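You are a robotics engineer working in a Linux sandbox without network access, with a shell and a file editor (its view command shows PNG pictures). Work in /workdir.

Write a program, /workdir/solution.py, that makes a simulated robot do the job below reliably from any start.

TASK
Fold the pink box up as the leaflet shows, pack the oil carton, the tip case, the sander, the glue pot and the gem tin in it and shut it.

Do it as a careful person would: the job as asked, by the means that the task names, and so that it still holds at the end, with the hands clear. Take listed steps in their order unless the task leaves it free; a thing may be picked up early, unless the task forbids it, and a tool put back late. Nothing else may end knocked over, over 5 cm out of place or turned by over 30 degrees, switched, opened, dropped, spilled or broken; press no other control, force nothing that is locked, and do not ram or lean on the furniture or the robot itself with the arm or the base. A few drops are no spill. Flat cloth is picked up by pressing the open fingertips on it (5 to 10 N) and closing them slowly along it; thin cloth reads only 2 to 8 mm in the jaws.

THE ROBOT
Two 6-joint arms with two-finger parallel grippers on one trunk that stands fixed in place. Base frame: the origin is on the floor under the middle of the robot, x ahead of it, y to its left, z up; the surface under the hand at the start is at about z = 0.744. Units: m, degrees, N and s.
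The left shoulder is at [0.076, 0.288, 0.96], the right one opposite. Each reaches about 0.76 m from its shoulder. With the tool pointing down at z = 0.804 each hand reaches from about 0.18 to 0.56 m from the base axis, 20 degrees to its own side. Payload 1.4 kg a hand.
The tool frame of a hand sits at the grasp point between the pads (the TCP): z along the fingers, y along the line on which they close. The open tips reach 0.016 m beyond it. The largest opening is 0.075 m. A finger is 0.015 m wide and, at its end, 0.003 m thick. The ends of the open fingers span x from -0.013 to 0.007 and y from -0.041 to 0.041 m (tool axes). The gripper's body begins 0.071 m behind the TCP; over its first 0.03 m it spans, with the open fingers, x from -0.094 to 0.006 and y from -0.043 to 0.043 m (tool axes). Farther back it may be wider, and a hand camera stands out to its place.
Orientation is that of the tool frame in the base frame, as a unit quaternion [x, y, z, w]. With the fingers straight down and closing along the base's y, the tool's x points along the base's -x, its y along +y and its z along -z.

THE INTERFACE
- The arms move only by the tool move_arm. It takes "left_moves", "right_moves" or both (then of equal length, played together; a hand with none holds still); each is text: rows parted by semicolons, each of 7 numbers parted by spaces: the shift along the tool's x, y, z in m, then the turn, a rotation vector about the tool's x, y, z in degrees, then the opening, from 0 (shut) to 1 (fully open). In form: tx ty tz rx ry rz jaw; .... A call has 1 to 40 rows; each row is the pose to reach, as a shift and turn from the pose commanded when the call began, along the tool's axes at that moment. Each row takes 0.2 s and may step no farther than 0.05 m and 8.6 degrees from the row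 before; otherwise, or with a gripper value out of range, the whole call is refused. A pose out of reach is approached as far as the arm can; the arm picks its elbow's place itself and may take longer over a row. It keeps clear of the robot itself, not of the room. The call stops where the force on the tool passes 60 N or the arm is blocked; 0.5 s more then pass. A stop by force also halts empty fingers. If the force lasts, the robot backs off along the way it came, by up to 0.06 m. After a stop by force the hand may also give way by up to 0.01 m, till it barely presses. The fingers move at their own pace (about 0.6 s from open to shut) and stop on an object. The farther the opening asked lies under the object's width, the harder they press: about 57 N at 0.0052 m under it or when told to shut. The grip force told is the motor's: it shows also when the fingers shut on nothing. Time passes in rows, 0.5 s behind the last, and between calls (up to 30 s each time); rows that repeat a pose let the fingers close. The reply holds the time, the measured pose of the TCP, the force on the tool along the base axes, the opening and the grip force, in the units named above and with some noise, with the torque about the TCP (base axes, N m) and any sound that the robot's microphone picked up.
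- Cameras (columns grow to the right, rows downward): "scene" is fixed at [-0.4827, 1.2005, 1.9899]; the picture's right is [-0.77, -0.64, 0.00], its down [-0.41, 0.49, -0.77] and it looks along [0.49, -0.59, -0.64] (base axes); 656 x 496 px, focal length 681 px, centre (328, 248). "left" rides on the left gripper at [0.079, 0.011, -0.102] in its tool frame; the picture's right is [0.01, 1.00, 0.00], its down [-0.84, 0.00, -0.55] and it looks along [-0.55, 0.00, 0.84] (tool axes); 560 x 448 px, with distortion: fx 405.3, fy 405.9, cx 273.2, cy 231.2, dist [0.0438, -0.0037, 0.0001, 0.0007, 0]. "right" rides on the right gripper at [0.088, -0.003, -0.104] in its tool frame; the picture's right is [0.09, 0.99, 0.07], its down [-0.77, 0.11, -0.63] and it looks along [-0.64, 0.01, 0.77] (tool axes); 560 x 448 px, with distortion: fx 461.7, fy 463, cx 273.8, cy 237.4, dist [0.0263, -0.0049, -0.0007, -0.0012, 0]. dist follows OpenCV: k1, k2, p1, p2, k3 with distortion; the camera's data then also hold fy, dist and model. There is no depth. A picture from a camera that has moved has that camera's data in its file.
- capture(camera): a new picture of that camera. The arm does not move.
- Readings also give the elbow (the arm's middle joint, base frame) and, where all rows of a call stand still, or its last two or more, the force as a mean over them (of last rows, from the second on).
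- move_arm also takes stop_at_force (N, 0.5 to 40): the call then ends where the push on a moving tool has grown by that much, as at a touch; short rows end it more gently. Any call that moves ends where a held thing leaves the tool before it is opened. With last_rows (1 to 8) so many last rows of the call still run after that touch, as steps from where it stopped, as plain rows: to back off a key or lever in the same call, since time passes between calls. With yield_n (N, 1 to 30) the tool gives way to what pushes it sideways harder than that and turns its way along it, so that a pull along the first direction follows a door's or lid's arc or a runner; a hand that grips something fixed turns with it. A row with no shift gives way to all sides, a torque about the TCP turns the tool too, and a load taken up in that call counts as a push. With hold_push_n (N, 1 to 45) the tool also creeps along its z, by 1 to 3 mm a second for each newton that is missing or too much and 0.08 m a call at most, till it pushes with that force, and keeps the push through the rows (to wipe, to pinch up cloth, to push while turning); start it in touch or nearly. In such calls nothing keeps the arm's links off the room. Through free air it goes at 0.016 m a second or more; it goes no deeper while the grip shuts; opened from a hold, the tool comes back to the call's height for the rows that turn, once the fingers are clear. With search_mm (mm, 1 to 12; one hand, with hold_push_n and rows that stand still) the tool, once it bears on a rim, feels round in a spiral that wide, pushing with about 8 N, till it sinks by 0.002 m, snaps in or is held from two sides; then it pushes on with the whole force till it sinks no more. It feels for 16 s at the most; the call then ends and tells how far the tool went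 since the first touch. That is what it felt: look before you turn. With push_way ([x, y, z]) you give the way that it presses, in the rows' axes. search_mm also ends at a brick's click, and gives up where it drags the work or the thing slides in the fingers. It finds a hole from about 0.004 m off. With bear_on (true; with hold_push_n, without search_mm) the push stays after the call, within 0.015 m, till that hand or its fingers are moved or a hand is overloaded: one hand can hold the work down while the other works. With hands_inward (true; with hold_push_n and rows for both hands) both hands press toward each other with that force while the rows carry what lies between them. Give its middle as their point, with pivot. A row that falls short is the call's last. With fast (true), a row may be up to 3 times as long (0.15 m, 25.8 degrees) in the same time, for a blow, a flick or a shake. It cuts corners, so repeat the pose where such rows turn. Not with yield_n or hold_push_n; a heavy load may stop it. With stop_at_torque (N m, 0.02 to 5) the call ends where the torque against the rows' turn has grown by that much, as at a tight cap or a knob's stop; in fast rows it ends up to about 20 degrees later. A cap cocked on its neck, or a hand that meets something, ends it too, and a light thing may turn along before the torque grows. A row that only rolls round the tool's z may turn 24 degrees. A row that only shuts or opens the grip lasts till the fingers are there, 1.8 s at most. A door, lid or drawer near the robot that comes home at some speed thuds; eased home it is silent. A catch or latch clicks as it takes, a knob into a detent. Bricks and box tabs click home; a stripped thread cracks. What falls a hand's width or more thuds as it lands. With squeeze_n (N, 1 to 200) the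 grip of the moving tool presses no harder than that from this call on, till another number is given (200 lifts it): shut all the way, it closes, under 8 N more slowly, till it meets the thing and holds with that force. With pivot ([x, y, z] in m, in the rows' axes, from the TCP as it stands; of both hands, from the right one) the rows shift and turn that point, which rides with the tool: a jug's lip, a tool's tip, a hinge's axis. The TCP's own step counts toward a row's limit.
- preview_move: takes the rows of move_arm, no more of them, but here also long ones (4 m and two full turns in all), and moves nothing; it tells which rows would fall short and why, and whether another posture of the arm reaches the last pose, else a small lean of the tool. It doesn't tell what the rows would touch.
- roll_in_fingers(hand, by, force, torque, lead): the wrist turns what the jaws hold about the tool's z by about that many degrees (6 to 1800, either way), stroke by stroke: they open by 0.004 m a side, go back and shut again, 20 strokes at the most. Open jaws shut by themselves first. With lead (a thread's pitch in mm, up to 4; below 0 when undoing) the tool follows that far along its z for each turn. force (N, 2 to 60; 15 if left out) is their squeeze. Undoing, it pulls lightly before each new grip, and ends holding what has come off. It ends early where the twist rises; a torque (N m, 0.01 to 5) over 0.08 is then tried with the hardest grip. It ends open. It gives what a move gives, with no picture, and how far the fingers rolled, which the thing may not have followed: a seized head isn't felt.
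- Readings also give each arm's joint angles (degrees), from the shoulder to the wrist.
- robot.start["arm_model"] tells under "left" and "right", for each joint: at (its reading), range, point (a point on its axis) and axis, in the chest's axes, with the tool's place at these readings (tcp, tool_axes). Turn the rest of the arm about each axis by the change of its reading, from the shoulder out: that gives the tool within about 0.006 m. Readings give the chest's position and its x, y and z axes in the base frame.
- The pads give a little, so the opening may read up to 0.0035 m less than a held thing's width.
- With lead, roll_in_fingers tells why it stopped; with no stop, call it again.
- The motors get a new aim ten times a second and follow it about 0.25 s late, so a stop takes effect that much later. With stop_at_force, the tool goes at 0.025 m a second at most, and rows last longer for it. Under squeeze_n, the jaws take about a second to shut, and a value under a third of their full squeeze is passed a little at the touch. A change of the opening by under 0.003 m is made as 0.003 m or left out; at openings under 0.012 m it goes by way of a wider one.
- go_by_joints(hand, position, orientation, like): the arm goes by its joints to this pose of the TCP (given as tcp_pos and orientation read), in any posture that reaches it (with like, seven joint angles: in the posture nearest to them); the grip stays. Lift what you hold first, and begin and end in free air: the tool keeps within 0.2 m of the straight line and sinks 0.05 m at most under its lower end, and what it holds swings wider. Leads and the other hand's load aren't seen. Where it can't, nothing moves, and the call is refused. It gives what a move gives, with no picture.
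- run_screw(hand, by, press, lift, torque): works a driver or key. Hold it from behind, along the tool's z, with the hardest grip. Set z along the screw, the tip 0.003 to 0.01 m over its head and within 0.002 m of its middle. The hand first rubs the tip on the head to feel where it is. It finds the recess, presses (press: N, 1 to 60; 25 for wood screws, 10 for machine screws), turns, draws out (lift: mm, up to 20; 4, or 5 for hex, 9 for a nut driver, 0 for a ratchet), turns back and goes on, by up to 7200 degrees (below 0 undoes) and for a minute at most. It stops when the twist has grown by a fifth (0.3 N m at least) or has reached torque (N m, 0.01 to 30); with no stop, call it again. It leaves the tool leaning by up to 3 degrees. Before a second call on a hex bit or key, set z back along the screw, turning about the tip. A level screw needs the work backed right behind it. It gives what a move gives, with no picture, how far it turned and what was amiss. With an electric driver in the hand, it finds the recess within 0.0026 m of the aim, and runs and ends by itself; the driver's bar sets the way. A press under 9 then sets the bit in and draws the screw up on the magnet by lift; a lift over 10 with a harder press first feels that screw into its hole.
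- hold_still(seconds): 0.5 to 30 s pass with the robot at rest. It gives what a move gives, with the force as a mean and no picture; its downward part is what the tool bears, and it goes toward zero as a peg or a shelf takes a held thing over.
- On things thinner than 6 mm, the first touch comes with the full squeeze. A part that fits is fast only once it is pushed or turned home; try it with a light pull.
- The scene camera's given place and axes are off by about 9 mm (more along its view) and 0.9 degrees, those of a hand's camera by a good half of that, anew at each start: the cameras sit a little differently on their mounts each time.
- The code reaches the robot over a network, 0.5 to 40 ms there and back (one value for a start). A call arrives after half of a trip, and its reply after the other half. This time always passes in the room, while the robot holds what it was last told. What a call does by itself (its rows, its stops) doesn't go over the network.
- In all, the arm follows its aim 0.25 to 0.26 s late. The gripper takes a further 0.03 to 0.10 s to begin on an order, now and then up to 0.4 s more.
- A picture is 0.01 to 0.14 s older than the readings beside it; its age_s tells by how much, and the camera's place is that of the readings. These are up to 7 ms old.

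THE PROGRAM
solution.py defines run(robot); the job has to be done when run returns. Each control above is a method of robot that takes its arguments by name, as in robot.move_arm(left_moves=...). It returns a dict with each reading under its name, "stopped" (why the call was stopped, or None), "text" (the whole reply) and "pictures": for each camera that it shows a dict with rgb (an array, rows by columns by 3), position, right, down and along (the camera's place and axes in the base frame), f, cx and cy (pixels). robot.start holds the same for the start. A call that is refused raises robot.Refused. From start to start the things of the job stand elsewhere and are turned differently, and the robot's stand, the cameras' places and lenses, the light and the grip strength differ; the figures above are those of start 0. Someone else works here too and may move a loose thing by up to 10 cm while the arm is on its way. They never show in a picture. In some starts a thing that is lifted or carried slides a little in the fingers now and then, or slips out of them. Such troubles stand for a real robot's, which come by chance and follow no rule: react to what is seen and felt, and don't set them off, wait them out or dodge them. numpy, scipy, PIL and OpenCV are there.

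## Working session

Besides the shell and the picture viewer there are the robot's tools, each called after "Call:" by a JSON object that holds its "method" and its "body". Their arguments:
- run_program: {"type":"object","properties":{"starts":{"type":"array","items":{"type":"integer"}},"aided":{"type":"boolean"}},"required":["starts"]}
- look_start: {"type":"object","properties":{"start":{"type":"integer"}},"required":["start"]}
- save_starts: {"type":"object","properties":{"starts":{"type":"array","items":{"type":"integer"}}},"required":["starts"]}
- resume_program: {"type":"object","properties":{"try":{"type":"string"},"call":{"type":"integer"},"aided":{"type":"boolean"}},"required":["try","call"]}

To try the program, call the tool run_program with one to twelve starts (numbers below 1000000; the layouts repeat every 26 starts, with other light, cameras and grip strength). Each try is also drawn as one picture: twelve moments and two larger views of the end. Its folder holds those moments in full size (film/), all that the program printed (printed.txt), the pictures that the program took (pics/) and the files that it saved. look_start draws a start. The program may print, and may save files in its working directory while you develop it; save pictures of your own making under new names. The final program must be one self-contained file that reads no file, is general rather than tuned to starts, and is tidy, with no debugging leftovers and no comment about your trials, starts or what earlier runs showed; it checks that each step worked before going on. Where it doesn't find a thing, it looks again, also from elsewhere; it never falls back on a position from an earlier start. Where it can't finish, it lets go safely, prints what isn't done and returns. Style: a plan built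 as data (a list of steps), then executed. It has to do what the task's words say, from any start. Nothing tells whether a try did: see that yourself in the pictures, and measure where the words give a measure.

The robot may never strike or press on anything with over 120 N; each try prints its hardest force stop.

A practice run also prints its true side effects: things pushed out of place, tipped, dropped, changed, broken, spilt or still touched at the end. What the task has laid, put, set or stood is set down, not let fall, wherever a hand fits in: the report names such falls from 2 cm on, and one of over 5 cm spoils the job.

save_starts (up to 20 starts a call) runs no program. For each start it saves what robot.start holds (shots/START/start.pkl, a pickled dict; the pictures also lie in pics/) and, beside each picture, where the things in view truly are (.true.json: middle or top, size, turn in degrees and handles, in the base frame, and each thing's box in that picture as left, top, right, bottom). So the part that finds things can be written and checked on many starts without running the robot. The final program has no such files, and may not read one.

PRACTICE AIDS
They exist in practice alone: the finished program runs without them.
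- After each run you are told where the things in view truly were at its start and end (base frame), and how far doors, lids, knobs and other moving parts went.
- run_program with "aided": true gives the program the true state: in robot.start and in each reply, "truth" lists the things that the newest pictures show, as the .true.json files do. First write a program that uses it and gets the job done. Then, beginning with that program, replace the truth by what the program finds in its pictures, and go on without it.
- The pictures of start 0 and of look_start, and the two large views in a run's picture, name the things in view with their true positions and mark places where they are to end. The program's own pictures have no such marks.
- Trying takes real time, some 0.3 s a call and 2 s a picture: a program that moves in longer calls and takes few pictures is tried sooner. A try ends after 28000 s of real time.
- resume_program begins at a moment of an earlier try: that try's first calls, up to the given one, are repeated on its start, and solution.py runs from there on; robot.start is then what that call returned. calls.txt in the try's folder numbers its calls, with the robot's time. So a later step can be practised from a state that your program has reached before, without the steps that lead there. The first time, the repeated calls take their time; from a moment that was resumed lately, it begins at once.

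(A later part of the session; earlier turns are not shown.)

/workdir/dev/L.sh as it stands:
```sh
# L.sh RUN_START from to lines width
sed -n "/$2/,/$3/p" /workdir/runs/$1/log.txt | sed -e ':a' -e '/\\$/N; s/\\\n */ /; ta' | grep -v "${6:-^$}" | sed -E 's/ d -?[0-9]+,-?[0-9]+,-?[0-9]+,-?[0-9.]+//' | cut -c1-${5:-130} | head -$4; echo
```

Call:
{"method": "run_program", "body": {"starts": [74,52,72,75,65,68,59,61,76,71], "aided": true}}

```text
start 74: the program ran to its end; ended at 2091 s after 2174 calls; force stops 0; side effects: none; picture: runs/136_start74/film.png
truly, at the start (base frame, m): pink box middle [0.478, 0.217, 0.734], turned -90.0 degrees; oil carton middle [0.571, -0.018, 0.75], turned 103.0 degrees; pink box inside top [0.48, 0.217, 0.735], turned -90.0 degrees; tip case middle [0.633, -0.009, 0.749], turned -90.0 degrees; sander middle [0.498, -0.004, 0.75], turned -69.0 degrees; glue pot middle [0.382, 0.022, 0.75], turned 91.0 degrees; gem tin middle [0.436, -0.002, 0.749], turned -61.0 degrees; pink box inner wall middle [0.323, 0.217, 0.734], turned to 0.0 degrees (shut 90.0, open 0.0); pink box wall top middle [0.35, 0.217, 0.734], turned to -0.0 degrees (shut 90.0, open 0.0); pink box front wall middle [0.377, 0.217, 0.734], turned to -0.0 degrees (shut 90.0, open 0.0); pink box right front ear middle [0.376, 0.096, 0.734], turned to -0.0 degrees (shut 90.0, open 0.0); pink box left front ear middle [0.375, 0.337, 0.734], turned to -0.0 degrees (shut 90.0, open 0.0); pink box right side middle [0.478, 0.096, 0.734], turned to 0.0 degrees (shut 90.0, open 0.0); pink box left side middle [0.478, 0.338, 0.734], turned to 0.0 degrees (shut 90.0, open 0.0); pink box back wall middle [0.579, 0.217, 0.734], turned to -0.0 degrees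 (shut 90.0, open 0.0); pink box right back ear middle [0.578, 0.097, 0.734], turned to 0.0 degrees (shut 90.0, open 0.0)
truly, at the end (base frame, m): pink box middle [0.375, 0.226, 0.734], turned -119.0 degrees; oil carton middle [0.373, 0.27, 0.745], turned 60.0 degrees; pink box inside top [0.376, 0.225, 0.735], turned -119.0 degrees; tip case middle [0.613, -0.075, 0.749], turned -106.0 degrees; sander middle [0.481, -0.038, 0.75], turned -86.0 degrees; glue pot middle [0.378, 0.018, 0.75], turned 74.0 degrees; gem tin middle [0.425, -0.022, 0.749], turned -78.0 degrees; pink box right lid wing middle [0.454, 0.077, 0.826], turned to 94.8 degrees (shut 90.0, open 0.0); pink box lid flap middle [0.532, 0.137, 0.893], turned to 62.5 degrees (shut 90.0, open 0.0); pink box lid middle [0.511, 0.149, 0.814], turned to 38.1 degrees (shut 90.0, open 0.0); pink box right back ear middle [0.403, 0.13, 0.758], turned to 93.7 degrees (shut 90.0, open 0.0); pink box wall top middle [0.311, 0.262, 0.783], turned to 74.3 degrees (shut 90.0, open 0.0); pink box right side middle [0.327, 0.142, 0.758], turned to 90.0 degrees (shut 90.0, open 0.0); pink box inner wall middle [0.314, 0.26, 0.76], turned to 104.5 degrees (shut 90.0, open 0.0); pink box front wall middle [0.308, 0.264, 0.758], turned to 89.7 degrees (shut 90.0, open 0.0); pink box left lid wing middle [0.543, 0.235, 0.826], turned to 93.9 degrees (shut 90.0, open 0.0)
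truly, parts that move: pink box inner wall turns from 90 (shut) to 0 (open) degrees: 0 at the start, 0 to 118.2 on the way, 104.5 at the end; pink box wall top turns from 90 (shut) to 0 (open) degrees: -0 at the start, -0 to 96.4 on the way, 74.3 at the end; pink box front wall turns from 90 (shut) to 0 (open) degrees: -0 at the start, -0.3 to 91.3 on the way, 89.7 at the end; pink box right front ear turns from 90 (shut) to 0 (open) degrees: -0 at the start, -28 to 172 on the way, 89.6 at the end; pink box left front ear turns from 90 (shut) to 0 (open) degrees: -0 at the start, -22.6 to 172 on the way, 89.6 at the end; pink box right side turns from 90 (shut) to 0 (open) degrees: 0 at the start, 0 to 146.7 on the way, 90 at the end; pink box left side turns from 90 (shut) to 0 (open) degrees: 0 at the start, 0 to 144.3 on the way, 90.3 at the end; pink box back wall turns from 90 (shut) to 0 (open) degrees: -0 at the start, -0.8 to 66.6 on the way, 22.2 at the end

start 52: the program ran to its end; ended at 1221 s after 829 calls; force stops 0; side effects: none; picture: runs/136_start52/film.png
truly, at the start (base frame, m): pink box middle [0.391, 0.14, 0.746], turned -95.0 degrees; oil carton middle [0.503, -0.237, 0.761], turned 67.0 degrees; pink box inside top [0.393, 0.14, 0.747], turned -95.0 degrees; tip case middle [0.432, -0.192, 0.761], turned -121.0 degrees; sander middle [0.386, -0.177, 0.762], turned -115.0 degrees; glue pot middle [0.342, -0.166, 0.762], turned -162.0 degrees; gem tin middle [0.307, -0.115, 0.762], turned 36.0 degrees; pink box right front ear middle [0.278, 0.03, 0.746], turned to -0.0 degrees (shut 90.0, open 0.0); pink box front wall middle [0.291, 0.15, 0.746], turned to -0.0 degrees (shut 90.0, open 0.0); pink box right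 side middle [0.38, 0.02, 0.746], turned to 0.0 degrees (shut 90.0, open 0.0); pink box wall top middle [0.264, 0.153, 0.746], turned to -0.0 degrees (shut 90.0, open 0.0); pink box inner wall middle [0.237, 0.155, 0.746], turned to 0.0 degrees (shut 90.0, open 0.0); pink box right back ear middle [0.48, 0.011, 0.746], turned to 0.0 degrees (shut 90.0, open 0.0); pink box back wall middle [0.492, 0.131, 0.746], turned to -0.0 degrees (shut 90.0, open 0.0); pink box left front ear middle [0.301, 0.27, 0.746], turned to -0.0 degrees (shut 90.0, open 0.0); pink box left side middle [0.403, 0.26, 0.746], turned to 0.0 degrees (shut 90.0, open 0.0)
truly, at the end (base frame, m): pink box middle [0.371, 0.101, 0.746], turned -20.0 degrees; pink box wall top middle [0.345, 0.032, 0.794], turned to 89.5 degrees (shut 90.0, open 0.0); pink box lid flap middle [0.348, 0.04, 0.78], turned to 88.8 degrees (shut 90.0, open 0.0); pink box lid middle [0.373, 0.108, 0.797], turned to 90.4 degrees (shut 90.0, open 0.0); pink box inner wall middle [0.347, 0.035, 0.77], turned to 89.6 degrees (shut 90.0, open 0.0); pink box front wall middle [0.344, 0.029, 0.77], turned to 89.4 degrees (shut 90.0, open 0.0); pink box left back ear middle [0.331, 0.194, 0.77], turned to 89.4 degrees (shut 90.0, open 0.0); pink box left lid wing middle [0.286, 0.136, 0.778], turned to 92.3 degrees (shut 90.0, open 0.0); pink box back wall middle [0.398, 0.174, 0.77], turned to 87.2 degrees (shut 90.0, open 0.0); pink box left side middle [0.28, 0.134, 0.77], turned to 90.2 degrees (shut 90.0, open 0.0); pink box right lid wing middle [0.456, 0.073, 0.779], turned to 96.4 degrees (shut 90.0, open 0.0); pink box right side middle [0.461, 0.067, 0.77], turned to 90.5 degrees (shut 90.0, open 0.0); kit goods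 board middle [0.39, -0.184, 0.748], turned -111.0 degrees; leaflet middle [0.569, 0.525, 0.877], turned -87.0 degrees
truly, parts that move: pink box right front ear turns from 90 (shut) to 0 (open) degrees: -0 at the start, -20.3 to 172 on the way, 89.6 at the end; pink box front wall turns from 90 (shut) to 0 (open) degrees: -0 at the start, -0.5 to 91.1 on the way, 89.4 at the end; pink box right side turns from 90 (shut) to 0 (open) degrees: 0 at the start, 0 to 143.4 on the way, 90.5 at the end; pink box wall top turns from 90 (shut) to 0 (open) degrees: -0 at the start, -0 to 94.1 on the way, 89.5 at the end; pink box inner wall turns from 90 (shut) to 0 (open) degrees: 0 at the start, 0 to 113 on the way, 89.6 at the end; pink box right back ear turns from 90 (shut) to 0 (open) degrees: 0 at the start, -20.2 to 172 on the way, 89.4 at the end; pink box back wall turns from 90 (shut) to 0 (open) degrees: -0 at the start, -0.9 to 90.6 on the way, 87.2 at the end; pink box left front ear turns from 90 (shut) to 0 (open) degrees: -0 at the start, -20 to 172 on the way, 89.6 at the end

start 72: the program ran to its end; ended at 1275 s after 872 calls; force stops 0; side effects: none; picture: runs/136_start72/film.png
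truly, at the start (base frame, m): pink box middle [0.435, 0.09, 0.737], turned -7.0 degrees; oil carton middle [0.505, -0.335, 0.754], turned 31.0 degrees; pink box inside top [0.435, 0.092, 0.739], turned -7.0 degrees; tip case middle [0.46, -0.302, 0.753], turned -134.0 degrees; sander middle [0.438, -0.253, 0.755], turned -125.0 degrees; glue pot middle [0.372, -0.139, 0.754], turned 21.0 degrees; gem tin middle [0.363, -0.2, 0.754], turned 162.0 degrees; pink box left front ear middle [0.303, 0.003, 0.737], turned to -0.0 degrees (shut 90.0, open 0.0); pink box left side middle [0.315, 0.105, 0.737], turned to 0.0 degrees (shut 90.0, open 0.0); pink box front wall middle [0.423, -0.01, 0.737], turned to -0.0 degrees (shut 90.0, open 0.0); pink box wall top middle [0.42, -0.037, 0.737], turned to -0.0 degrees (shut 90.0, open 0.0); pink box left back ear middle [0.327, 0.204, 0.737], turned to 0.0 degrees (shut 90.0, open 0.0); pink box inner wall middle [0.417, -0.064, 0.737], turned to -0.0 degrees (shut 90.0, open 0.0); pink box back wall middle [0.447, 0.19, 0.737], turned to -0.0 degrees (shut 90.0, open 0.0); pink box left lid wing middle [0.349, 0.301, 0.737], turned to 0.0 degrees (shut 90.0, open 0.0); pink box right front ear middle [0.543, -0.026, 0.737], turned to -0.0 degrees (shut 90.0, open 0.0)
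truly, at the end (base frame, m): pink box middle [0.356, 0.094, 0.737], turned -19.0 degrees; pink box wall top middle [0.332, 0.024, 0.785], turned to 88.6 degrees (shut 90.0, open 0.0); pink box lid middle [0.358, 0.101, 0.786], turned to 91.9 degrees (shut 90.0, open 0.0); pink box lid flap middle [0.335, 0.032, 0.768], turned to 87.6 degrees (shut 90.0, open 0.0); pink box inner wall middle [0.333, 0.028, 0.762], turned to 90.6 degrees (shut 90.0, open 0.0); pink box front wall middle [0.331, 0.021, 0.761], turned to 89.4 degrees (shut 90.0, open 0.0); pink box left front ear middle [0.268, 0.046, 0.761], turned to 89.6 degrees (shut 90.0, open 0.0); pink box left lid wing middle [0.27, 0.127, 0.768], turned to 90.8 degrees (shut 90.0, open 0.0); pink box left back ear middle [0.314, 0.186, 0.761], turned to 89.4 degrees (shut 90.0, open 0.0); pink box left side middle [0.265, 0.125, 0.761], turned to 89.9 degrees (shut 90.0, open 0.0); pink box back wall middle [0.381, 0.167, 0.761], turned to 87.3 degrees (shut 90.0, open 0.0); pink box right lid wing middle [0.443, 0.068, 0.768], turned to 92.1 degrees (shut 90.0, open 0.0); pink box right side middle [0.447, 0.062, 0.761], turned to 90.2 degrees (shut 90.0, open 0.0); kit goods board middle [0.43, -0.256, 0.741], turned -146.0 degrees; leaflet middle [0.712, 0.428, 0.868], turned -83.0 degrees
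truly, parts that move: pink box left front ear turns from 90 (shut) to 0 (open) degrees: -0 at the start, -13.4 to 172 on the way, 89.6 at the end; pink box left side turns from 90 (shut) to 0 (open) degrees: 0 at the start, 0 to 146.6 on the way, 89.9 at the end; pink box front wall turns from 90 (shut) to 0 (open) degrees: -0 at the start, -1.7 to 91.4 on the way, 89.4 at the end; pink box wall top turns from 90 (shut) to 0 (open) degrees: -0 at the start, -0 to 98.5 on the way, 88.6 at the end; pink box left back ear turns from 90 (shut) to 0 (open) degrees: 0 at the start, -27.9 to 172 on the way, 89.4 at the end; pink box inner wall turns from 90 (shut) to 0 (open) degrees: -0 at the start, -0 to 120.6 on the way, 90.6 at the end; pink box back wall turns from 90 (shut) to 0 (open) degrees: -0 at the start, -0.9 to 90.7 on the way, 87.3 at the end; pink box left lid wing turns from 90 (shut) to 0 (open) degrees: 0 at the start, 0 to 170.3 on the way, 90.8 at the end

start 75: the program ran to its end; ended at 1484 s after 1065 calls; force stops 0; side effects: none; picture: runs/136_start75/film.png
truly, at the start (base frame, m): pink box middle [0.378, 0.195, 0.743], turned -90.0 degrees; oil carton middle [0.448, -0.096, 0.76], turned -19.0 degrees; pink box inside top [0.38, 0.195, 0.745], turned -90.0 degrees; tip case middle [0.476, -0.049, 0.759], turned 174.0 degrees; sander middle [0.483, 0.014, 0.76], turned 16.0 degrees; glue pot middle [0.426, -0.236, 0.759], turned 151.0 degrees; gem tin middle [0.474, -0.175, 0.76], turned -121.0 degrees; pink box front wall middle [0.278, 0.194, 0.743], turned to -0.0 degrees (shut 90.0, open 0.0); pink box right side middle [0.379, 0.074, 0.743], turned to 0.0 degrees (shut 90.0, open 0.0); pink box wall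 top middle [0.25, 0.194, 0.743], turned to -0.0 degrees (shut 90.0, open 0.0); pink box back wall middle [0.479, 0.195, 0.743], turned to -0.0 degrees (shut 90.0, open 0.0); pink box right front ear middle [0.277, 0.073, 0.743], turned to -0.0 degrees (shut 90.0, open 0.0); pink box inner wall middle [0.223, 0.193, 0.743], turned to -0.0 degrees (shut 90.0, open 0.0); pink box left side middle [0.378, 0.315, 0.743], turned to 0.0 degrees (shut 90.0, open 0.0); kit goods board middle [0.469, -0.105, 0.746], turned -1.0 degrees; pink box right back ear middle [0.48, 0.075, 0.743], turned to 0.0 degrees (shut 90.0, open 0.0)
truly, at the end (base frame, m): pink box middle [0.365, 0.142, 0.743], turned -12.0 degrees; oil carton middle [0.417, 0.159, 0.753], turned 168.0 degrees; pink box inside top [0.365, 0.144, 0.745], turned -12.0 degrees; tip case middle [0.324, 0.126, 0.753], turned -13.0 degrees; sander middle [0.326, 0.176, 0.754], turned -12.0 degrees; glue pot middle [0.423, 0.103, 0.753], turned -40.0 degrees; gem tin middle [0.386, 0.111, 0.754], turned -34.0 degrees; pink box wall top middle [0.35, 0.071, 0.792], turned to 85.6 degrees (shut 90.0, open 0.0); pink box inner wall middle [0.351, 0.074, 0.768], turned to 93.5 degrees (shut 90.0, open 0.0); pink box front wall middle [0.349, 0.067, 0.767], turned to 89.4 degrees (shut 90.0, open 0.0); pink box left side middle [0.271, 0.162, 0.767], turned to 89.7 degrees (shut 90.0, open 0.0); pink box lid flap middle [0.419, 0.398, 0.821], turned to 58.0 degrees (shut 90.0, open 0.0); pink box left lid wing middle [0.314, 0.345, 0.794], turned to 89.4 degrees (shut 90.0, open 0.0); pink box left back ear middle [0.312, 0.228, 0.767], turned to 90.9 degrees (shut 90.0, open 0.0); pink box lid middle [0.405, 0.329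, 0.776], turned to 13.1 degrees (shut 90.0, open 0.0); pink box right side middle [0.459, 0.122, 0.767], turned to 90.0 degrees (shut 90.0, open 0.0)
truly, parts that move: pink box front wall turns from 90 (shut) to 0 (open) degrees: -0 at the start, -0.2 to 91.4 on the way, 89.4 at the end; pink box right side turns from 90 (shut) to 0 (open) degrees: 0 at the start, 0 to 145.4 on the way, 90 at the end; pink box wall top turns from 90 (shut) to 0 (open) degrees: -0 at the start, -0 to 98 on the way, 85.6 at the end; pink box back wall turns from 90 (shut) to 0 (open) degrees: -0 at the start, -0.6 to 69.6 on the way, 8.1 at the end; pink box right front ear turns from 90 (shut) to 0 (open) degrees: -0 at the start, -25.9 to 172 on the way, 89.6 at the end; pink box inner wall turns from 90 (shut) to 0 (open) degrees: -0 at the start, -0 to 119.5 on the way, 93.5 at the end; pink box left side turns from 90 (shut) to 0 (open) degrees: 0 at the start, 0 to 142.6 on the way, 89.7 at the end; pink box right back ear turns from 90 (shut) to 0 (open) degrees: 0 at the start, -25.8 to 172 on the way, 93.5 at the end

start 65: the program ran to its end; ended at 1415 s after 975 calls; force stops 0; side effects: none; picture: runs/136_start65/film.png
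truly, at the start (base frame, m): pink box middle [0.435, 0.23, 0.75], turned -12.0 degrees; oil carton middle [0.592, -0.161, 0.766], turned 64.0 degrees; pink box inside top [0.435, 0.232, 0.751], turned -12.0 degrees; tip case middle [0.533, -0.151, 0.765], turned 48.0 degrees; sander middle [0.501, -0.097, 0.766], turned 57.0 degrees; glue pot middle [0.429, -0.122, 0.766], turned -1.0 degrees; gem tin middle [0.426, -0.069, 0.766], turned 41.0 degrees; pink box left front ear middle [0.296, 0.154, 0.75], turned to -0.0 degrees (shut 90.0, open 0.0); pink box wall top middle [0.409, 0.105, 0.75], turned to -0.0 degrees (shut 90.0, open 0.0); pink box inner wall middle [0.404, 0.079, 0.75], turned to -0.0 degrees (shut 90.0, open 0.0); pink box front wall middle [0.415, 0.132, 0.75], turned to -0.0 degrees (shut 90.0, open 0.0); pink box left side middle [0.317, 0.255, 0.75], turned to -0.0 degrees (shut 90.0, open 0.0); pink box right front ear middle [0.533, 0.106, 0.75], turned to -0.0 degrees (shut 90.0, open 0.0); pink box left back ear middle [0.337, 0.353, 0.75], turned to 0.0 degrees (shut 90.0, open 0.0); pink box back wall middle [0.455, 0.329, 0.75], turned to -0.0 degrees (shut 90.0, open 0.0); pink box right side middle [0.553, 0.206, 0.75], turned to 0.0 degrees (shut 90.0, open 0.0)
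truly, at the end (base frame, m): pink box middle [0.401, 0.121, 0.75], turned -20.0 degrees; pink box wall top middle [0.376, 0.052, 0.798], turned to 89.7 degrees (shut 90.0, open 0.0); pink box lid middle [0.404, 0.128, 0.8], turned to 90.7 degrees (shut 90.0, open 0.0); pink box left back ear middle [0.362, 0.214, 0.774], turned to 89.5 degrees (shut 90.0, open 0.0); pink box lid flap middle [0.379, 0.06, 0.783], turned to 88.6 degrees (shut 90.0, open 0.0); pink box left lid wing middle [0.316, 0.156, 0.782], turned to 88.6 degrees (shut 90.0, open 0.0); pink box inner wall middle [0.377, 0.055, 0.774], turned to 89.4 degrees (shut 90.0, open 0.0); pink box left side middle [0.311, 0.154, 0.774], turned to 90.6 degrees (shut 90.0, open 0.0); pink box front wall middle [0.375, 0.049, 0.774], turned to 89.4 degrees (shut 90.0, open 0.0); pink box back wall middle [0.428, 0.194, 0.774], turned to 87.2 degrees (shut 90.0, open 0.0); pink box right lid wing middle [0.488, 0.093, 0.782], turned to 93.5 degrees (shut 90.0, open 0.0); pink box right side middle [0.492, 0.087, 0.774], turned to 89.9 degrees (shut 90.0, open 0.0); kit goods board middle [0.499, -0.115, 0.753], turned -122.0 degrees
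truly, parts that move: pink box left front ear turns from 90 (shut) to 0 (open) degrees: -0 at the start, -19.6 to 172 on the way, 89.6 at the end; pink box wall top turns from 90 (shut) to 0 (open) degrees: -0 at the start, -0.4 to 97.1 on the way, 89.7 at the end; pink box inner wall turns from 90 (shut) to 0 (open) degrees: -0 at the start, -0.2 to 113.3 on the way, 89.4 at the end; pink box front wall turns from 90 (shut) to 0 (open) degrees: -0 at the start, -0.6 to 91.3 on the way, 89.4 at the end; pink box left side turns from 90 (shut) to 0 (open) degrees: -0 at the start, -0 to 143.1 on the way, 90.6 at the end; pink box right front ear turns from 90 (shut) to 0 (open) degrees: -0 at the start, -19 to 172 on the way, 89.6 at the end; pink box left back ear turns from 90 (shut) to 0 (open) degrees: 0 at the start, -19.6 to 172 on the way, 89.5 at the end; pink box back wall turns from 90 (shut) to 0 (open) degrees: -0 at the start, -0.9 to 90.8 on the way, 87.2 at the end

start 68: the program ran to its end; ended at 1514 s after 1126 calls; force stops 0; side effects: kit oil broken; picture: runs/136_start68/film.png
truly, at the start (base frame, m): pink box middle [0.443, 0.248, 0.735], turned -100.0 degrees; oil carton middle [0.475, 0.006, 0.753], turned 3.0 degrees; pink box inside top [0.445, 0.248, 0.737], turned -100.0 degrees; tip case middle [0.451, -0.056, 0.75], turned 158.0 degrees; sander middle [0.409, -0.113, 0.752], turned -175.0 degrees; glue pot middle [0.366, -0.218, 0.751], turned -100.0 degrees; gem tin middle [0.434, -0.16, 0.752], turned 41.0 degrees; pink box front wall middle [0.344, 0.265, 0.735], turned to -0.0 degrees (shut 90.0, open 0.0); pink box wall top middle [0.317, 0.27, 0.735], turned to -0.0 degrees (shut 90.0, open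 0.0); pink box right front ear middle [0.321, 0.147, 0.735], turned to -0.0 degrees (shut 90.0, open 0.0); pink box inner wall middle [0.29, 0.275, 0.735], turned to -0.0 degrees (shut 90.0, open 0.0); pink box right side middle [0.422, 0.129, 0.735], turned to 0.0 degrees (shut 90.0, open 0.0); kit goods board middle [0.435, -0.109, 0.738], turned -17.0 degrees; pink box left front ear middle [0.363, 0.384, 0.735], turned to -0.0 degrees (shut 90.0, open 0.0); pink box left side middle [0.464, 0.367, 0.735], turned to 0.0 degrees (shut 90.0, open 0.0); pink box back wall middle [0.542, 0.23, 0.735], turned to -0.0 degrees (shut 90.0, open 0.0)
truly, at the end (base frame, m): pink box middle [0.443, 0.16, 0.735], turned -11.0 degrees; pink box inside top [0.444, 0.162, 0.737], turned -11.0 degrees; pink box wall top middle [0.43, 0.088, 0.784], turned to 85.2 degrees (shut 90.0, open 0.0); pink box lid middle [0.445, 0.167, 0.78], turned to 95.1 degrees (shut 90.0, open 0.0); pink box left front ear middle [0.364, 0.1, 0.759], turned to 89.6 degrees (shut 90.0, open 0.0); pink box inner wall middle [0.431, 0.092, 0.76], turned to 93.9 degrees (shut 90.0, open 0.0); pink box front wall middle [0.429, 0.085, 0.759], turned to 89.4 degrees (shut 90.0, open 0.0); pink box lid flap middle [0.431, 0.096, 0.757], turned to 84.6 degrees (shut 90.0, open 0.0); pink box left lid wing middle [0.355, 0.182, 0.762], turned to 93.6 degrees (shut 90.0, open 0.0); pink box left side middle [0.348, 0.178, 0.759], turned to 89.7 degrees (shut 90.0, open 0.0); pink box left back ear middle [0.388, 0.245, 0.759], turned to 89.4 degrees (shut 90.0, open 0.0); pink box back wall middle [0.458, 0.236, 0.759], turned to 87.5 degrees (shut 90.0, open 0.0); pink box right lid wing middle [0.534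, 0.148, 0.762], turned to 92.7 degrees (shut 90.0, open 0.0); pink box right side middle [0.538, 0.142, 0.759], turned to 90.1 degrees (shut 90.0, open 0.0); kit goods board middle [0.434, -0.109, 0.738], turned -17.0 degrees
truly, parts that move: pink box front wall turns from 90 (shut) to 0 (open) degrees: -0 at the start, -1.1 to 91.4 on the way, 89.4 at the end; pink box wall top turns from 90 (shut) to 0 (open) degrees: -0 at the start, -0 to 94.6 on the way, 85.2 at the end; pink box right front ear turns from 90 (shut) to 0 (open) degrees: -0 at the start, -20.8 to 172 on the way, 89.6 at the end; pink box inner wall turns from 90 (shut) to 0 (open) degrees: -0 at the start, -0 to 117.7 on the way, 93.9 at the end; pink box right side turns from 90 (shut) to 0 (open) degrees: 0 at the start, 0 to 143.6 on the way, 90.1 at the end; pink box left front ear turns from 90 (shut) to 0 (open) degrees: -0 at the start, -18.6 to 172 on the way, 89.6 at the end; pink box left side turns from 90 (shut) to 0 (open) degrees: 0 at the start, 0 to 142.8 on the way, 89.7 at the end; pink box back wall turns from 90 (shut) to 0 (open) degrees: -0 at the start, -0.9 to 90.6 on the way, 87.5 at the end

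start 59: the program ran to its end; ended at 1265 s after 883 calls; force stops 0; side effects: none; picture: runs/136_start59/film.png
truly, at the start (base frame, m): pink box middle [0.393, 0.118, 0.743], turned -94.0 degrees; oil carton middle [0.419, -0.286, 0.761], turned 7.0 degrees; pink box inside top [0.395, 0.118, 0.745], turned -94.0 degrees; tip case middle [0.385, -0.242, 0.76], turned 12.0 degrees; sander middle [0.383, -0.169, 0.76], turned -157.0 degrees; glue pot middle [0.345, -0.136, 0.76], turned 142.0 degrees; gem tin middle [0.349, -0.086, 0.76], turned -23.0 degrees; kit goods board middle [0.37, -0.194, 0.746], turned -163.0 degrees; pink box right front ear middle [0.282, 0.005, 0.743], turned to -0.0 degrees (shut 90.0, open 0.0); pink box wall top middle [0.265, 0.127, 0.743], turned to -0.0 degrees (shut 90.0, open 0.0); pink box front wall middle [0.293, 0.125, 0.743], turned to -0.0 degrees (shut 90.0, open 0.0); pink box inner wall middle [0.238, 0.129, 0.743], turned to -0.0 degrees (shut 90.0, open 0.0); pink box right side middle [0.384, -0.002, 0.743], turned to 0.0 degrees (shut 90.0, open 0.0); pink box right back ear middle [0.484, -0.01, 0.743], turned to 0.0 degrees (shut 90.0, open 0.0); pink box left front ear middle [0.3, 0.246, 0.743], turned to -0.0 degrees (shut 90.0, open 0.0); pink box back wall middle [0.494, 0.11, 0.743], turned to -0.0 degrees (shut 90.0, open 0.0)
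truly, at the end (base frame, m): pink box middle [0.351, 0.093, 0.743], turned -19.0 degrees; pink box wall top middle [0.327, 0.023, 0.791], turned to 86.5 degrees (shut 90.0, open 0.0); pink box lid middle [0.353, 0.099, 0.791], turned to 92.4 degrees (shut 90.0, open 0.0); pink box left back ear middle [0.309, 0.184, 0.767], turned to 89.4 degrees (shut 90.0, open 0.0); pink box lid flap middle [0.33, 0.031, 0.772], turned to 87.1 degrees (shut 90.0, open 0.0); pink box inner wall middle [0.329, 0.027, 0.768], turned to 92.6 degrees (shut 90.0, open 0.0); pink box front wall middle [0.326, 0.02, 0.767], turned to 89.4 degrees (shut 90.0, open 0.0); pink box left front ear middle [0.264, 0.044, 0.767], turned to 89.6 degrees (shut 90.0, open 0.0); pink box back wall middle [0.376, 0.166, 0.767], turned to 87.4 degrees (shut 90.0, open 0.0); pink box left lid wing middle [0.266, 0.125, 0.773], turned to 94.4 degrees (shut 90.0, open 0.0); pink box left side middle [0.26, 0.123, 0.767], turned to 90.3 degrees (shut 90.0, open 0.0); pink box right lid wing middle [0.438, 0.068, 0.773], turned to 93.4 degrees (shut 90.0, open 0.0); pink box right side middle [0.442, 0.062, 0.767], turned to 90.0 degrees (shut 90.0, open 0.0); kit goods board middle [0.371, -0.193, 0.746], turned -164.0 degrees
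truly, parts that move: pink box right front ear turns from 90 (shut) to 0 (open) degrees: -0 at the start, -21.4 to 172 on the way, 89.6 at the end; pink box wall top turns from 90 (shut) to 0 (open) degrees: -0 at the start, -0 to 98.4 on the way, 86.5 at the end; pink box front wall turns from 90 (shut) to 0 (open) degrees: -0 at the start, -1.7 to 91.1 on the way, 89.4 at the end; pink box inner wall turns from 90 (shut) to 0 (open) degrees: -0 at the start, -0 to 120.1 on the way, 92.6 at the end; pink box right side turns from 90 (shut) to 0 (open) degrees: 0 at the start, 0 to 143.8 on the way, 90 at the end; pink box right back ear turns from 90 (shut) to 0 (open) degrees: 0 at the start, -21.3 to 172 on the way, 89.4 at the end; pink box left front ear turns from 90 (shut) to 0 (open) degrees: -0 at the start, -27.9 to 172 on the way, 89.6 at the end; pink box back wall turns from 90 (shut) to 0 (open) degrees: -0 at the start, -0.9 to 90.5 on the way, 87.4 at the end

start 61: the program ran to its end; ended at 1317 s after 911 calls; force stops 0; side effects: none; picture: runs/136_start61/film.png
truly, at the start (base frame, m): pink box middle [0.435, 0.111, 0.733], turned -93.0 degrees; oil carton middle [0.59, -0.158, 0.75], turned 111.0 degrees; pink box inside top [0.436, 0.111, 0.734], turned -93.0 degrees; tip case middle [0.511, -0.152, 0.749], turned 88.0 degrees; sander middle [0.46, -0.131, 0.749], turned 105.0 degrees; glue pot middle [0.414, -0.155, 0.749], turned -68.0 degrees; gem tin middle [0.382, -0.063, 0.749], turned -90.0 degrees; pink box front wall middle [0.334, 0.117, 0.733], turned to -0.0 degrees (shut 90.0, open 0.0); pink box wall top middle [0.307, 0.118, 0.733], turned to -0.0 degrees (shut 90.0, open 0.0); pink box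 inner wall middle [0.28, 0.119, 0.733], turned to 0.0 degrees (shut 90.0, open 0.0); pink box right front ear middle [0.326, -0.004, 0.733], turned to -0.0 degrees (shut 90.0, open 0.0); kit goods board middle [0.475, -0.141, 0.736], turned -111.0 degrees; pink box right side middle [0.428, -0.009, 0.733], turned to 0.0 degrees (shut 90.0, open 0.0); pink box left front ear middle [0.339, 0.237, 0.733], turned to -0.0 degrees (shut 90.0, open 0.0); pink box left side middle [0.441, 0.232, 0.733], turned to 0.0 degrees (shut 90.0, open 0.0); pink box back wall middle [0.535, 0.106, 0.733], turned to -0.0 degrees (shut 90.0, open 0.0)
truly, at the end (base frame, m): pink box middle [0.355, 0.101, 0.733], turned -20.0 degrees; pink box wall top middle [0.329, 0.032, 0.781], turned to 89.9 degrees (shut 90.0, open 0.0); pink box lid middle [0.357, 0.108, 0.784], turned to 90.3 degrees (shut 90.0, open 0.0); pink box lid flap middle [0.332, 0.04, 0.768], turned to 88.9 degrees (shut 90.0, open 0.0); pink box left back ear middle [0.314, 0.194, 0.757], turned to 89.4 degrees (shut 90.0, open 0.0); pink box inner wall middle [0.331, 0.035, 0.757], turned to 89.3 degrees (shut 90.0, open 0.0); pink box front wall middle [0.328, 0.029, 0.757], turned to 89.4 degrees (shut 90.0, open 0.0); pink box left lid wing middle [0.27, 0.135, 0.766], turned to 92.8 degrees (shut 90.0, open 0.0); pink box back wall middle [0.381, 0.174, 0.757], turned to 87.2 degrees (shut 90.0, open 0.0); pink box left side middle [0.264, 0.134, 0.757], turned to 90.0 degrees (shut 90.0, open 0.0); pink box right lid wing middle [0.441, 0.073, 0.766], turned to 94.2 degrees (shut 90.0, open 0.0); pink box right side middle [0.445, 0.068, 0.757], turned to 90.1 degrees (shut 90.0, open 0.0); kit goods board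 middle [0.474, -0.142, 0.736], turned -111.0 degrees
truly, parts that move: pink box front wall turns from 90 (shut) to 0 (open) degrees: -0 at the start, -0.8 to 91.1 on the way, 89.4 at the end; pink box wall top turns from 90 (shut) to 0 (open) degrees: -0 at the start, -0 to 98.3 on the way, 89.9 at the end; pink box inner wall turns from 90 (shut) to 0 (open) degrees: 0 at the start, 0 to 115.6 on the way, 89.3 at the end; pink box right front ear turns from 90 (shut) to 0 (open) degrees: -0 at the start, -27.9 to 172 on the way, 89.6 at the end; pink box right side turns from 90 (shut) to 0 (open) degrees: 0 at the start, 0 to 146.7 on the way, 90.1 at the end; pink box left front ear turns from 90 (shut) to 0 (open) degrees: -0 at the start, -27.3 to 172 on the way, 89.6 at the end; pink box left side turns from 90 (shut) to 0 (open) degrees: 0 at the start, 0 to 145.9 on the way, 90 at the end; pink box back wall turns from 90 (shut) to 0 (open) degrees: -0 at the start, -1.2 to 90.6 on the way, 87.2 at the end

start 76: the program ran to its end; ended at 1763 s after 1254 calls; force stops 0; side effects: none; picture: runs/136_start76/film.png
truly, at the start (base frame, m): pink box middle [0.48, 0.114, 0.736], turned -12.0 degrees; oil carton middle [0.548, -0.192, 0.754], turned -83.0 degrees; pink box inside top [0.48, 0.116, 0.738], turned -12.0 degrees; tip case middle [0.491, -0.188, 0.753], turned -94.0 degrees; sander middle [0.412, -0.202, 0.753], turned 72.0 degrees; glue pot middle [0.654, -0.244, 0.753], turned -99.0 degrees; gem tin middle [0.6, -0.213, 0.752], turned 163.0 degrees; pink box left side middle [0.362, 0.14, 0.736], turned to 0.0 degrees (shut 90.0, open 0.0); pink box left front ear middle [0.34, 0.04, 0.736], turned to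 -0.0 degrees (shut 90.0, open 0.0); pink box left back ear middle [0.384, 0.238, 0.736], turned to 0.0 degrees (shut 90.0, open 0.0); pink box front wall middle [0.458, 0.015, 0.736], turned to -0.0 degrees (shut 90.0, open 0.0); pink box wall top middle [0.452, -0.011, 0.736], turned to -0.0 degrees (shut 90.0, open 0.0); kit goods board middle [0.535, -0.205, 0.74], turned 81.0 degrees; pink box inner wall middle [0.447, -0.038, 0.736], turned to -0.0 degrees (shut 90.0, open 0.0); pink box back wall middle [0.502, 0.212, 0.736], turned to -0.0 degrees (shut 90.0, open 0.0); pink box left lid wing middle [0.415, 0.332, 0.736], turned to 0.0 degrees (shut 90.0, open 0.0)
truly, at the end (base frame, m): pink box middle [0.403, 0.106, 0.736], turned -19.0 degrees; pink box inside top [0.403, 0.107, 0.738], turned -19.0 degrees; pink box wall top middle [0.379, 0.036, 0.785], turned to 83.8 degrees (shut 90.0, open 0.0); pink box lid middle [0.405, 0.112, 0.783], turned to 93.5 degrees (shut 90.0, open 0.0); pink box lid flap middle [0.381, 0.044, 0.762], turned to 86.2 degrees (shut 90.0, open 0.0); pink box inner wall middle [0.38, 0.04, 0.762], turned to 95.3 degrees (shut 90.0, open 0.0); pink box front wall middle [0.378, 0.033, 0.761], turned to 89.4 degrees (shut 90.0, open 0.0); pink box left back ear middle [0.36, 0.198, 0.761], turned to 89.4 degrees (shut 90.0, open 0.0); pink box left lid wing middle [0.318, 0.139, 0.765], turned to 92.9 degrees (shut 90.0, open 0.0); pink box left side middle [0.311, 0.137, 0.761], turned to 89.7 degrees (shut 90.0, open 0.0); pink box back wall middle [0.428, 0.179, 0.761], turned to 87.4 degrees (shut 90.0, open 0.0); pink box right lid wing middle [0.49, 0.08, 0.765], turned to 93.1 degrees (shut 90.0, open 0.0); pink box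 right side middle [0.494, 0.074, 0.761], turned to 89.9 degrees (shut 90.0, open 0.0); kit goods board middle [0.535, -0.198, 0.74], turned 83.0 degrees
truly, parts that move: pink box left side turns from 90 (shut) to 0 (open) degrees: 0 at the start, 0 to 143.3 on the way, 89.7 at the end; pink box left front ear turns from 90 (shut) to 0 (open) degrees: -0 at the start, -20 to 172 on the way, 89.6 at the end; pink box left back ear turns from 90 (shut) to 0 (open) degrees: 0 at the start, -19.9 to 172 on the way, 89.4 at the end; pink box front wall turns from 90 (shut) to 0 (open) degrees: -0 at the start, -0 to 91 on the way, 89.4 at the end; pink box wall top turns from 90 (shut) to 0 (open) degrees: -0 at the start, -0 to 98.4 on the way, 83.8 at the end; pink box inner wall turns from 90 (shut) to 0 (open) degrees: -0 at the start, -0 to 120.6 on the way, 95.3 at the end; pink box back wall turns from 90 (shut) to 0 (open) degrees: -0 at the start, -1 to 90.7 on the way, 87.4 at the end; pink box left lid wing turns from 90 (shut) to 0 (open) degrees: 0 at the start, 0 to 172 on the way, 92.9 at the end

start 71: the program ran to its end; ended at 1516 s after 1127 calls; force stops 0; side effects: none; picture: runs/136_start71/film.png
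truly, at the start (base frame, m): pink box middle [0.429, 0.233, 0.75], turned -97.0 degrees; oil carton middle [0.347, -0.2, 0.767], turned -154.0 degrees; pink box inside top [0.43, 0.233, 0.752], turned -97.0 degrees; tip case middle [0.357, -0.143, 0.765], turned -156.0 degrees; sander middle [0.335, -0.08, 0.767], turned -149.0 degrees; glue pot middle [0.322, 0.02, 0.765], turned -42.0 degrees; gem tin middle [0.31, -0.029, 0.766], turned -172.0 degrees; kit goods board middle [0.336, -0.085, 0.753], turned -172.0 degrees; pink box right front ear middle [0.312, 0.126, 0.75], turned to -0.0 degrees (shut 90.0, open 0.0); pink box wall top middle [0.302, 0.249, 0.75], turned to -0.0 degrees (shut 90.0, open 0.0); pink box inner wall middle [0.275, 0.253, 0.75], turned to 0.0 degrees (shut 90.0, open 0.0); pink box front wall middle [0.329, 0.246, 0.75], turned to -0.0 degrees (shut 90.0, open 0.0); pink box right side middle [0.413, 0.113, 0.75], turned to 0.0 degrees (shut 90.0, open 0.0); pink box left front ear middle [0.342, 0.365, 0.75], turned to -0.0 degrees (shut 90.0, open 0.0); pink box right back ear middle [0.513, 0.101, 0.75], turned to 0.0 degrees (shut 90.0, open 0.0); pink box left side middle [0.444, 0.352, 0.75], turned to 0.0 degrees (shut 90.0, open 0.0)
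truly, at the end (base frame, m): pink box middle [0.318, 0.189, 0.75], turned -10.0 degrees; pink box inside top [0.319, 0.19, 0.752], turned -10.0 degrees; pink box wall top middle [0.306, 0.116, 0.798], turned to 89.3 degrees (shut 90.0, open 0.0); pink box lid middle [0.32, 0.195, 0.797], turned to 93.7 degrees (shut 90.0, open 0.0); pink box left back ear middle [0.262, 0.273, 0.774], turned to 89.4 degrees (shut 90.0, open 0.0); pink box back wall middle [0.331, 0.265, 0.775], turned to 87.5 degrees (shut 90.0, open 0.0); pink box lid flap middle [0.307, 0.124, 0.776], turned to 86.0 degrees (shut 90.0, open 0.0); pink box inner wall middle [0.307, 0.12, 0.775], turned to 89.9 degrees (shut 90.0, open 0.0); pink box front wall middle [0.305, 0.113, 0.775], turned to 89.4 degrees (shut 90.0, open 0.0); pink box left lid wing middle [0.229, 0.208, 0.779], turned to 93.5 degrees (shut 90.0, open 0.0); pink box left side middle [0.223, 0.205, 0.775], turned to 90.0 degrees (shut 90.0, open 0.0); pink box right lid wing middle [0.409, 0.177, 0.779], turned to 92.6 degrees (shut 90.0, open 0.0); pink box right side middle [0.414, 0.172, 0.775], turned to 89.4 degrees (shut 90.0, open 0.0); kit goods board middle [0.345, -0.098, 0.753], turned -172.0 degrees; leaflet middle [0.577, 0.623, 0.882], turned -96.0 degrees
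truly, parts that move: pink box right front ear turns from 90 (shut) to 0 (open) degrees: -0 at the start, -16.4 to 172 on the way, 89.6 at the end; pink box wall top turns from 90 (shut) to 0 (open) degrees: -0 at the start, -0 to 97.1 on the way, 89.3 at the end; pink box inner wall turns from 90 (shut) to 0 (open) degrees: 0 at the start, 0 to 116.8 on the way, 89.9 at the end; pink box front wall turns from 90 (shut) to 0 (open) degrees: -0 at the start, -0.9 to 91.4 on the way, 89.4 at the end; pink box right side turns from 90 (shut) to 0 (open) degrees: 0 at the start, 0 to 142 on the way, 89.4 at the end; pink box left front ear turns from 90 (shut) to 0 (open) degrees: -0 at the start, -22.5 to 172 on the way, 89.6 at the end; pink box right back ear turns from 90 (shut) to 0 (open) degrees: 0 at the start, -16.4 to 172 on the way, 89.4 at the end; pink box left side turns from 90 (shut) to 0 (open) degrees: 0 at the start, 0 to 144.2 on the way, 90 at the end
```

```bash
cd /workdir; cp -r src tmp/src_136; cat dev/sum.sh; for d in runs/136_*; do echo "--- $d"; grep -v '^ \|^==' $d/log.txt | uniq -c | cut -c1-100 | head -14; grep '== end' $d/log.txt; done
```

```text
cd /workdir; date; for R in runs/$1*; do echo "## $R"; grep -E '^==|^[a-zA-Z]|!!' $R/log.txt | sed -E 's/^== ([a-z ]+) #([0-9]+) t([0-9]+).*/\1#\2/' | sed -E 's/left /L/; s/right /R/; s/front /F/; s/back /B/' | cut -c1-75 | uniq -c | sed -E 's/^ +1 //; s/^ +//' | tr '\n' ';' | cut -c1-${2:-1100}; echo; done
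--- runs/136_start52
== end #829 t1220 cpu128
--- runs/136_start59
== end #883 t1265 cpu138
--- runs/136_start61
      1 flap: stopped in row 9 (left hand): the arm was blocked (arm near the other arm); the comman
== end #911 t1317 cpu136
--- runs/136_start65
      1 right front ear: a pose was out of reach
== end #975 t1414 cpu157
--- runs/136_start68
      1 oil carton: the tip case is not to be seen from close by
== end #1126 t1514 cpu224
--- runs/136_start71
      1 right front ear: a pose was out of reach
      1 right back ear: a pose was out of reach
== end #1127 t1516 cpu237
--- runs/136_start72
== end #872 t1275 cpu131
--- runs/136_start74
      1 oil carton: the oil carton is not where it was
      4 oil carton: the fingers do not get down beside the oil carton
      7 tip case: the fingers do not get down beside the glue pot
      1 tip case: the glue pot is not to be seen from close by
      1 tip case: the fingers do not get down beside the glue pot
      1 tip case: a pose was out of reach
      1 tip case: the fingers do not get down beside the glue pot
      1 tip case: the glue pot is not where it was
      1 tip case: the sander is not where it was
      2 tip case: the glue pot is not where it was
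      1 tip case: the fingers do not get down beside the sander
      1 GAVE UP tip case
== end #2174 t2091 cpu442
--- runs/136_start75
      1 gem tin: the gem tin is not where it was
      6 lid: the hands find no room
      1 GAVE UP lid
== end #1065 t1484 cpu227
--- runs/136_start76
      1 tip case: the tip case is not where it was
== end #1254 t1763 cpu182
```

```bash
cd /workdir && bash dev/L.sh 136_start74 '== oil carton' '== end' 42 230; echo; bash dev/L.sh 136_start75 '== lid' '== end' 8 200; echo;  bash dev/L.sh 136_start68 '== oil carton' '== lid' 70 230
```

```text
== oil carton #806 t1119 cpu128
  sight v205 san 3,-9,-0 gem 4,-7,0 glu 2,-6,0 oil 5,-12,-1
  sight v208 san 3,-9,-0 gem 3,-7,0 glu 1,-6,0 oil 5,-11,-1
  sight v211 glu 6,-15,0 tip 4,-9,-1 san 2,-7,-1
 > stow #824
  .stand right 2.7,0.4 rej1 2s
  glance v214 0.80 (381,202,-10) LBE=97/95
  sight v215 gem -49,53,0 oil 5,10,-0
oil carton: the oil carton is not where it was
  glance v218 0.83 (382,202,-10) 
  look v221 0.83 (381,203,-10) 
 > stow #849
  .stand right 2.5,1.1,2.5,0.9 rej0 3s
  glance v224 0.82 (382,203,-10) LID=42/?
  sight v225 glu -5,12,0 gem -1,7,0 oil 5,6,-1 tip 9,3,-1
    settle 1,0,-8 e 0,0,7  oil carton: the fingers do not get down beside the oil carton
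  glance v228 0.82 (382,202,-10) 
  look v231 0.87 (381,202,-10) LBE=94/? LID=39/?
  sight v234 gem 4,-6,0 glu 1,-6,0 oil 4,-11,-1 san 3,-8,-1
 > stow #889
  .stand right 2.9,1.9,2.9,1.9,1.9,1.9,2.5,2.2,2.0,2.2,-,1.8,5.1,2.2,2.1,-,4.4,-,1.9,-,-,- rej28 21s
  glance v237 0.80 (381,202,-10) BW=23/? LID=43/?
  sight v238 glu -4,13,0 oil 7,7,-1 tip 10,3,-1
    settle 2,1,-8 e -0,-0,8  oil carton: the fingers do not get down beside the oil carton
  glance v241 0.77 (382,202,-10) 
  look v244 0.82 (380,203,-10) LID=40/40
  sight v247 gem 4,-7,0 glu 1,-6,0 oil 5,-11,-0 san 3,-9,-2
 > stow #981
  .stand right 3.5,2.4,3.3,2.3,2.1,2.3,2.9,3.1,2.2,2.5,-,2.0,5.6,2.4,2.1,-,4.8,-,2.1,-,-,-,2.2,- rej34 32s
  glance v250 0.81 (381,202,-10) 
  sight v251 glu -5,14,0 gem -1,8,0 oil 6,8,-1
    settle 1,0,-8 e 0,-1,7  oil carton: the fingers do not get down beside the oil carton
  glance v254 0.81 (382,203,-10) 
  look v257 0.88 (379,203,-10) BW=26/?
  sight v260 glu 2,-4,0 gem 2,-6,0 oil 4,-8,-1 san 3,-7,-1
 > stow #1089
  shift to 380,200 60
  look v263 0.91 (377,205,60) LID=37/40
  .stand left 2.8,3.3,2.8,3.3,2.0,3.3,2.5,3.6,2.1,3.5,-,2.0,5.6,3.6,2.3,-,4.8,-,2.1,-,-,-,2.1,- rej41 38s
  glance v266 0.88 (376,207,61) RBE=95/94
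  sight v267 oil 4,-12,-1 tip 8,-13,-0
    settle -8,4,-8 e 5,-3,11  oil carton: the fingers do not get down beside the oil carton


== lid #910 t1194 cpu152
 > tuck_draft #910
  shift to 360,160 80
  look v250 0.84 (357,167,80) 
  .stand right -,-,-,2.8,-,-,-,-,-,-,-,-,-,-,-,-,-,-,-,5.2,-,-,-,- rej3 11s
  !! 940 the left forearm leant on something, up to 8 N
  !! 941 the left forearm leant on something, up to 8 N
  look v253 0.77 (366,139,78) LBE=91/91 BW=3/? LID=19/13 LW=91/89 FL=90/58


== oil carton #749 t1019 cpu125
  sight v193 gem -2,1,0 tip -3,-0,0 san -3,-0,0
  sight v196 oil -2,3,0 tip -1,2,1
  sight v199 gem -2,1,0 oil -3,1,0 tip -4,-0,0 san -3,-0,1
  sight v202 oil -2,3,1 tip -1,2,1
  sight v205 gem -7,-3,0 glu -4,-1,0
 > stow #779
  .stand right -,0.1 rej6 4s
  glance v208 0.86 (381,203,-50) LID=34/?
  sight v209 glu 1,3,0 gem -0,1,0
    settle 0,0,0 e 0,0,-2  gap 32.0  gap 32.0  settle 0,0,0 e 0,1,4  sight v212 glu -1,-1,0 IN -18,-59
 > stow #807
  .stand right 2.3,0.4 rej0 2s
  glance v215 0.86 (380,204,-51) BW=37/37 LW=95/? FL=64/66
  sight v216 gem 1,0,0 san -0,1,-1
oil carton: the tip case is not to be seen from close by
  glance v219 0.86 (382,204,-50) 
  look v222 0.86 (382,204,-50) FL=67/66
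  sight v225 gem -3,-0,0 tip -4,-2,-0 san -3,-1,0
 > stow #837
  .stand right -,0.6 rej0 0s
  glance v228 0.82 (381,204,-50) BW=40/? LID=31/?
  sight v229 gem -1,-2,0 oil -3,-4,-4 san -2,-3,2
    settle 0,0,0 e -0,-0,-1  gap 35.2  gap 35.6  settle 0,-0,0 e 1,1,4  sight v232 gem -1,1,0 IN -19,-17
 > stow #861
  .stand right 3.2,0.3 rej3 5s
  glance v235 0.85 (381,204,-50) BW=36/? LID=35/? FL=64/?
  sight v236 san -3,-2,-0
    settle 1,1,0 e 0,-1,-2  gap 23.2  gap 23.2  settle 0,0,0 e -0,-4,1  sight v239 san -1,0,0 IN 32,-41
 > stow #889
  shift to 460,220 -50
  look v242 0.88 (456,220,-51) LID=31/33 FL=68/66
  .stand left 4.3,-,5.2,2.0,2.4,1.8,-,-,-,-,2.4,1.9,2.1,-,2.0,-,-,-,1.7,-,-,-,-,- rej30 35s
  glance v245 0.83 (457,219,-51) 
  sight v246 oil 2,-0,-0 tip -0,-2,0
    settle 0,0,0 e -1,-0,2  gap 33.6  gap 33.6  settle 1,-1,0 e -3,-0,-3  sight v249 tip 0,3,0 IN 28,36
    settle 0,0,0 e -0,0,1  sight v252 oil -3,1,1
 > stow #1026
  .stand left 1.7,-,-,-,1.8,1.6,2.0,-,2.1,1.8,1.5,-,-,-,1.9,-,3.8,- rej16 18s
  glance v255 0.74 (457,219,-51) LBE=90/? BW=33/36 LID=35/33 RW=98/93
  sight v256 oil 3,1,0
    settle 0,0,0 e -1,1,2  !! 1069 heard: crack
    gap 25.2  gap 25.2  settle 0,0,0 e -5,1,-2  sight v259 oil 0,4,-0 IN -23,37
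== tip case #1080 t1352 cpu216
== sander #1080 t1352 cpu216
== glue pot #1080 t1352 cpu216
== gem tin #1080 t1352 cpu216
== lid #1080 t1352 cpu216
```

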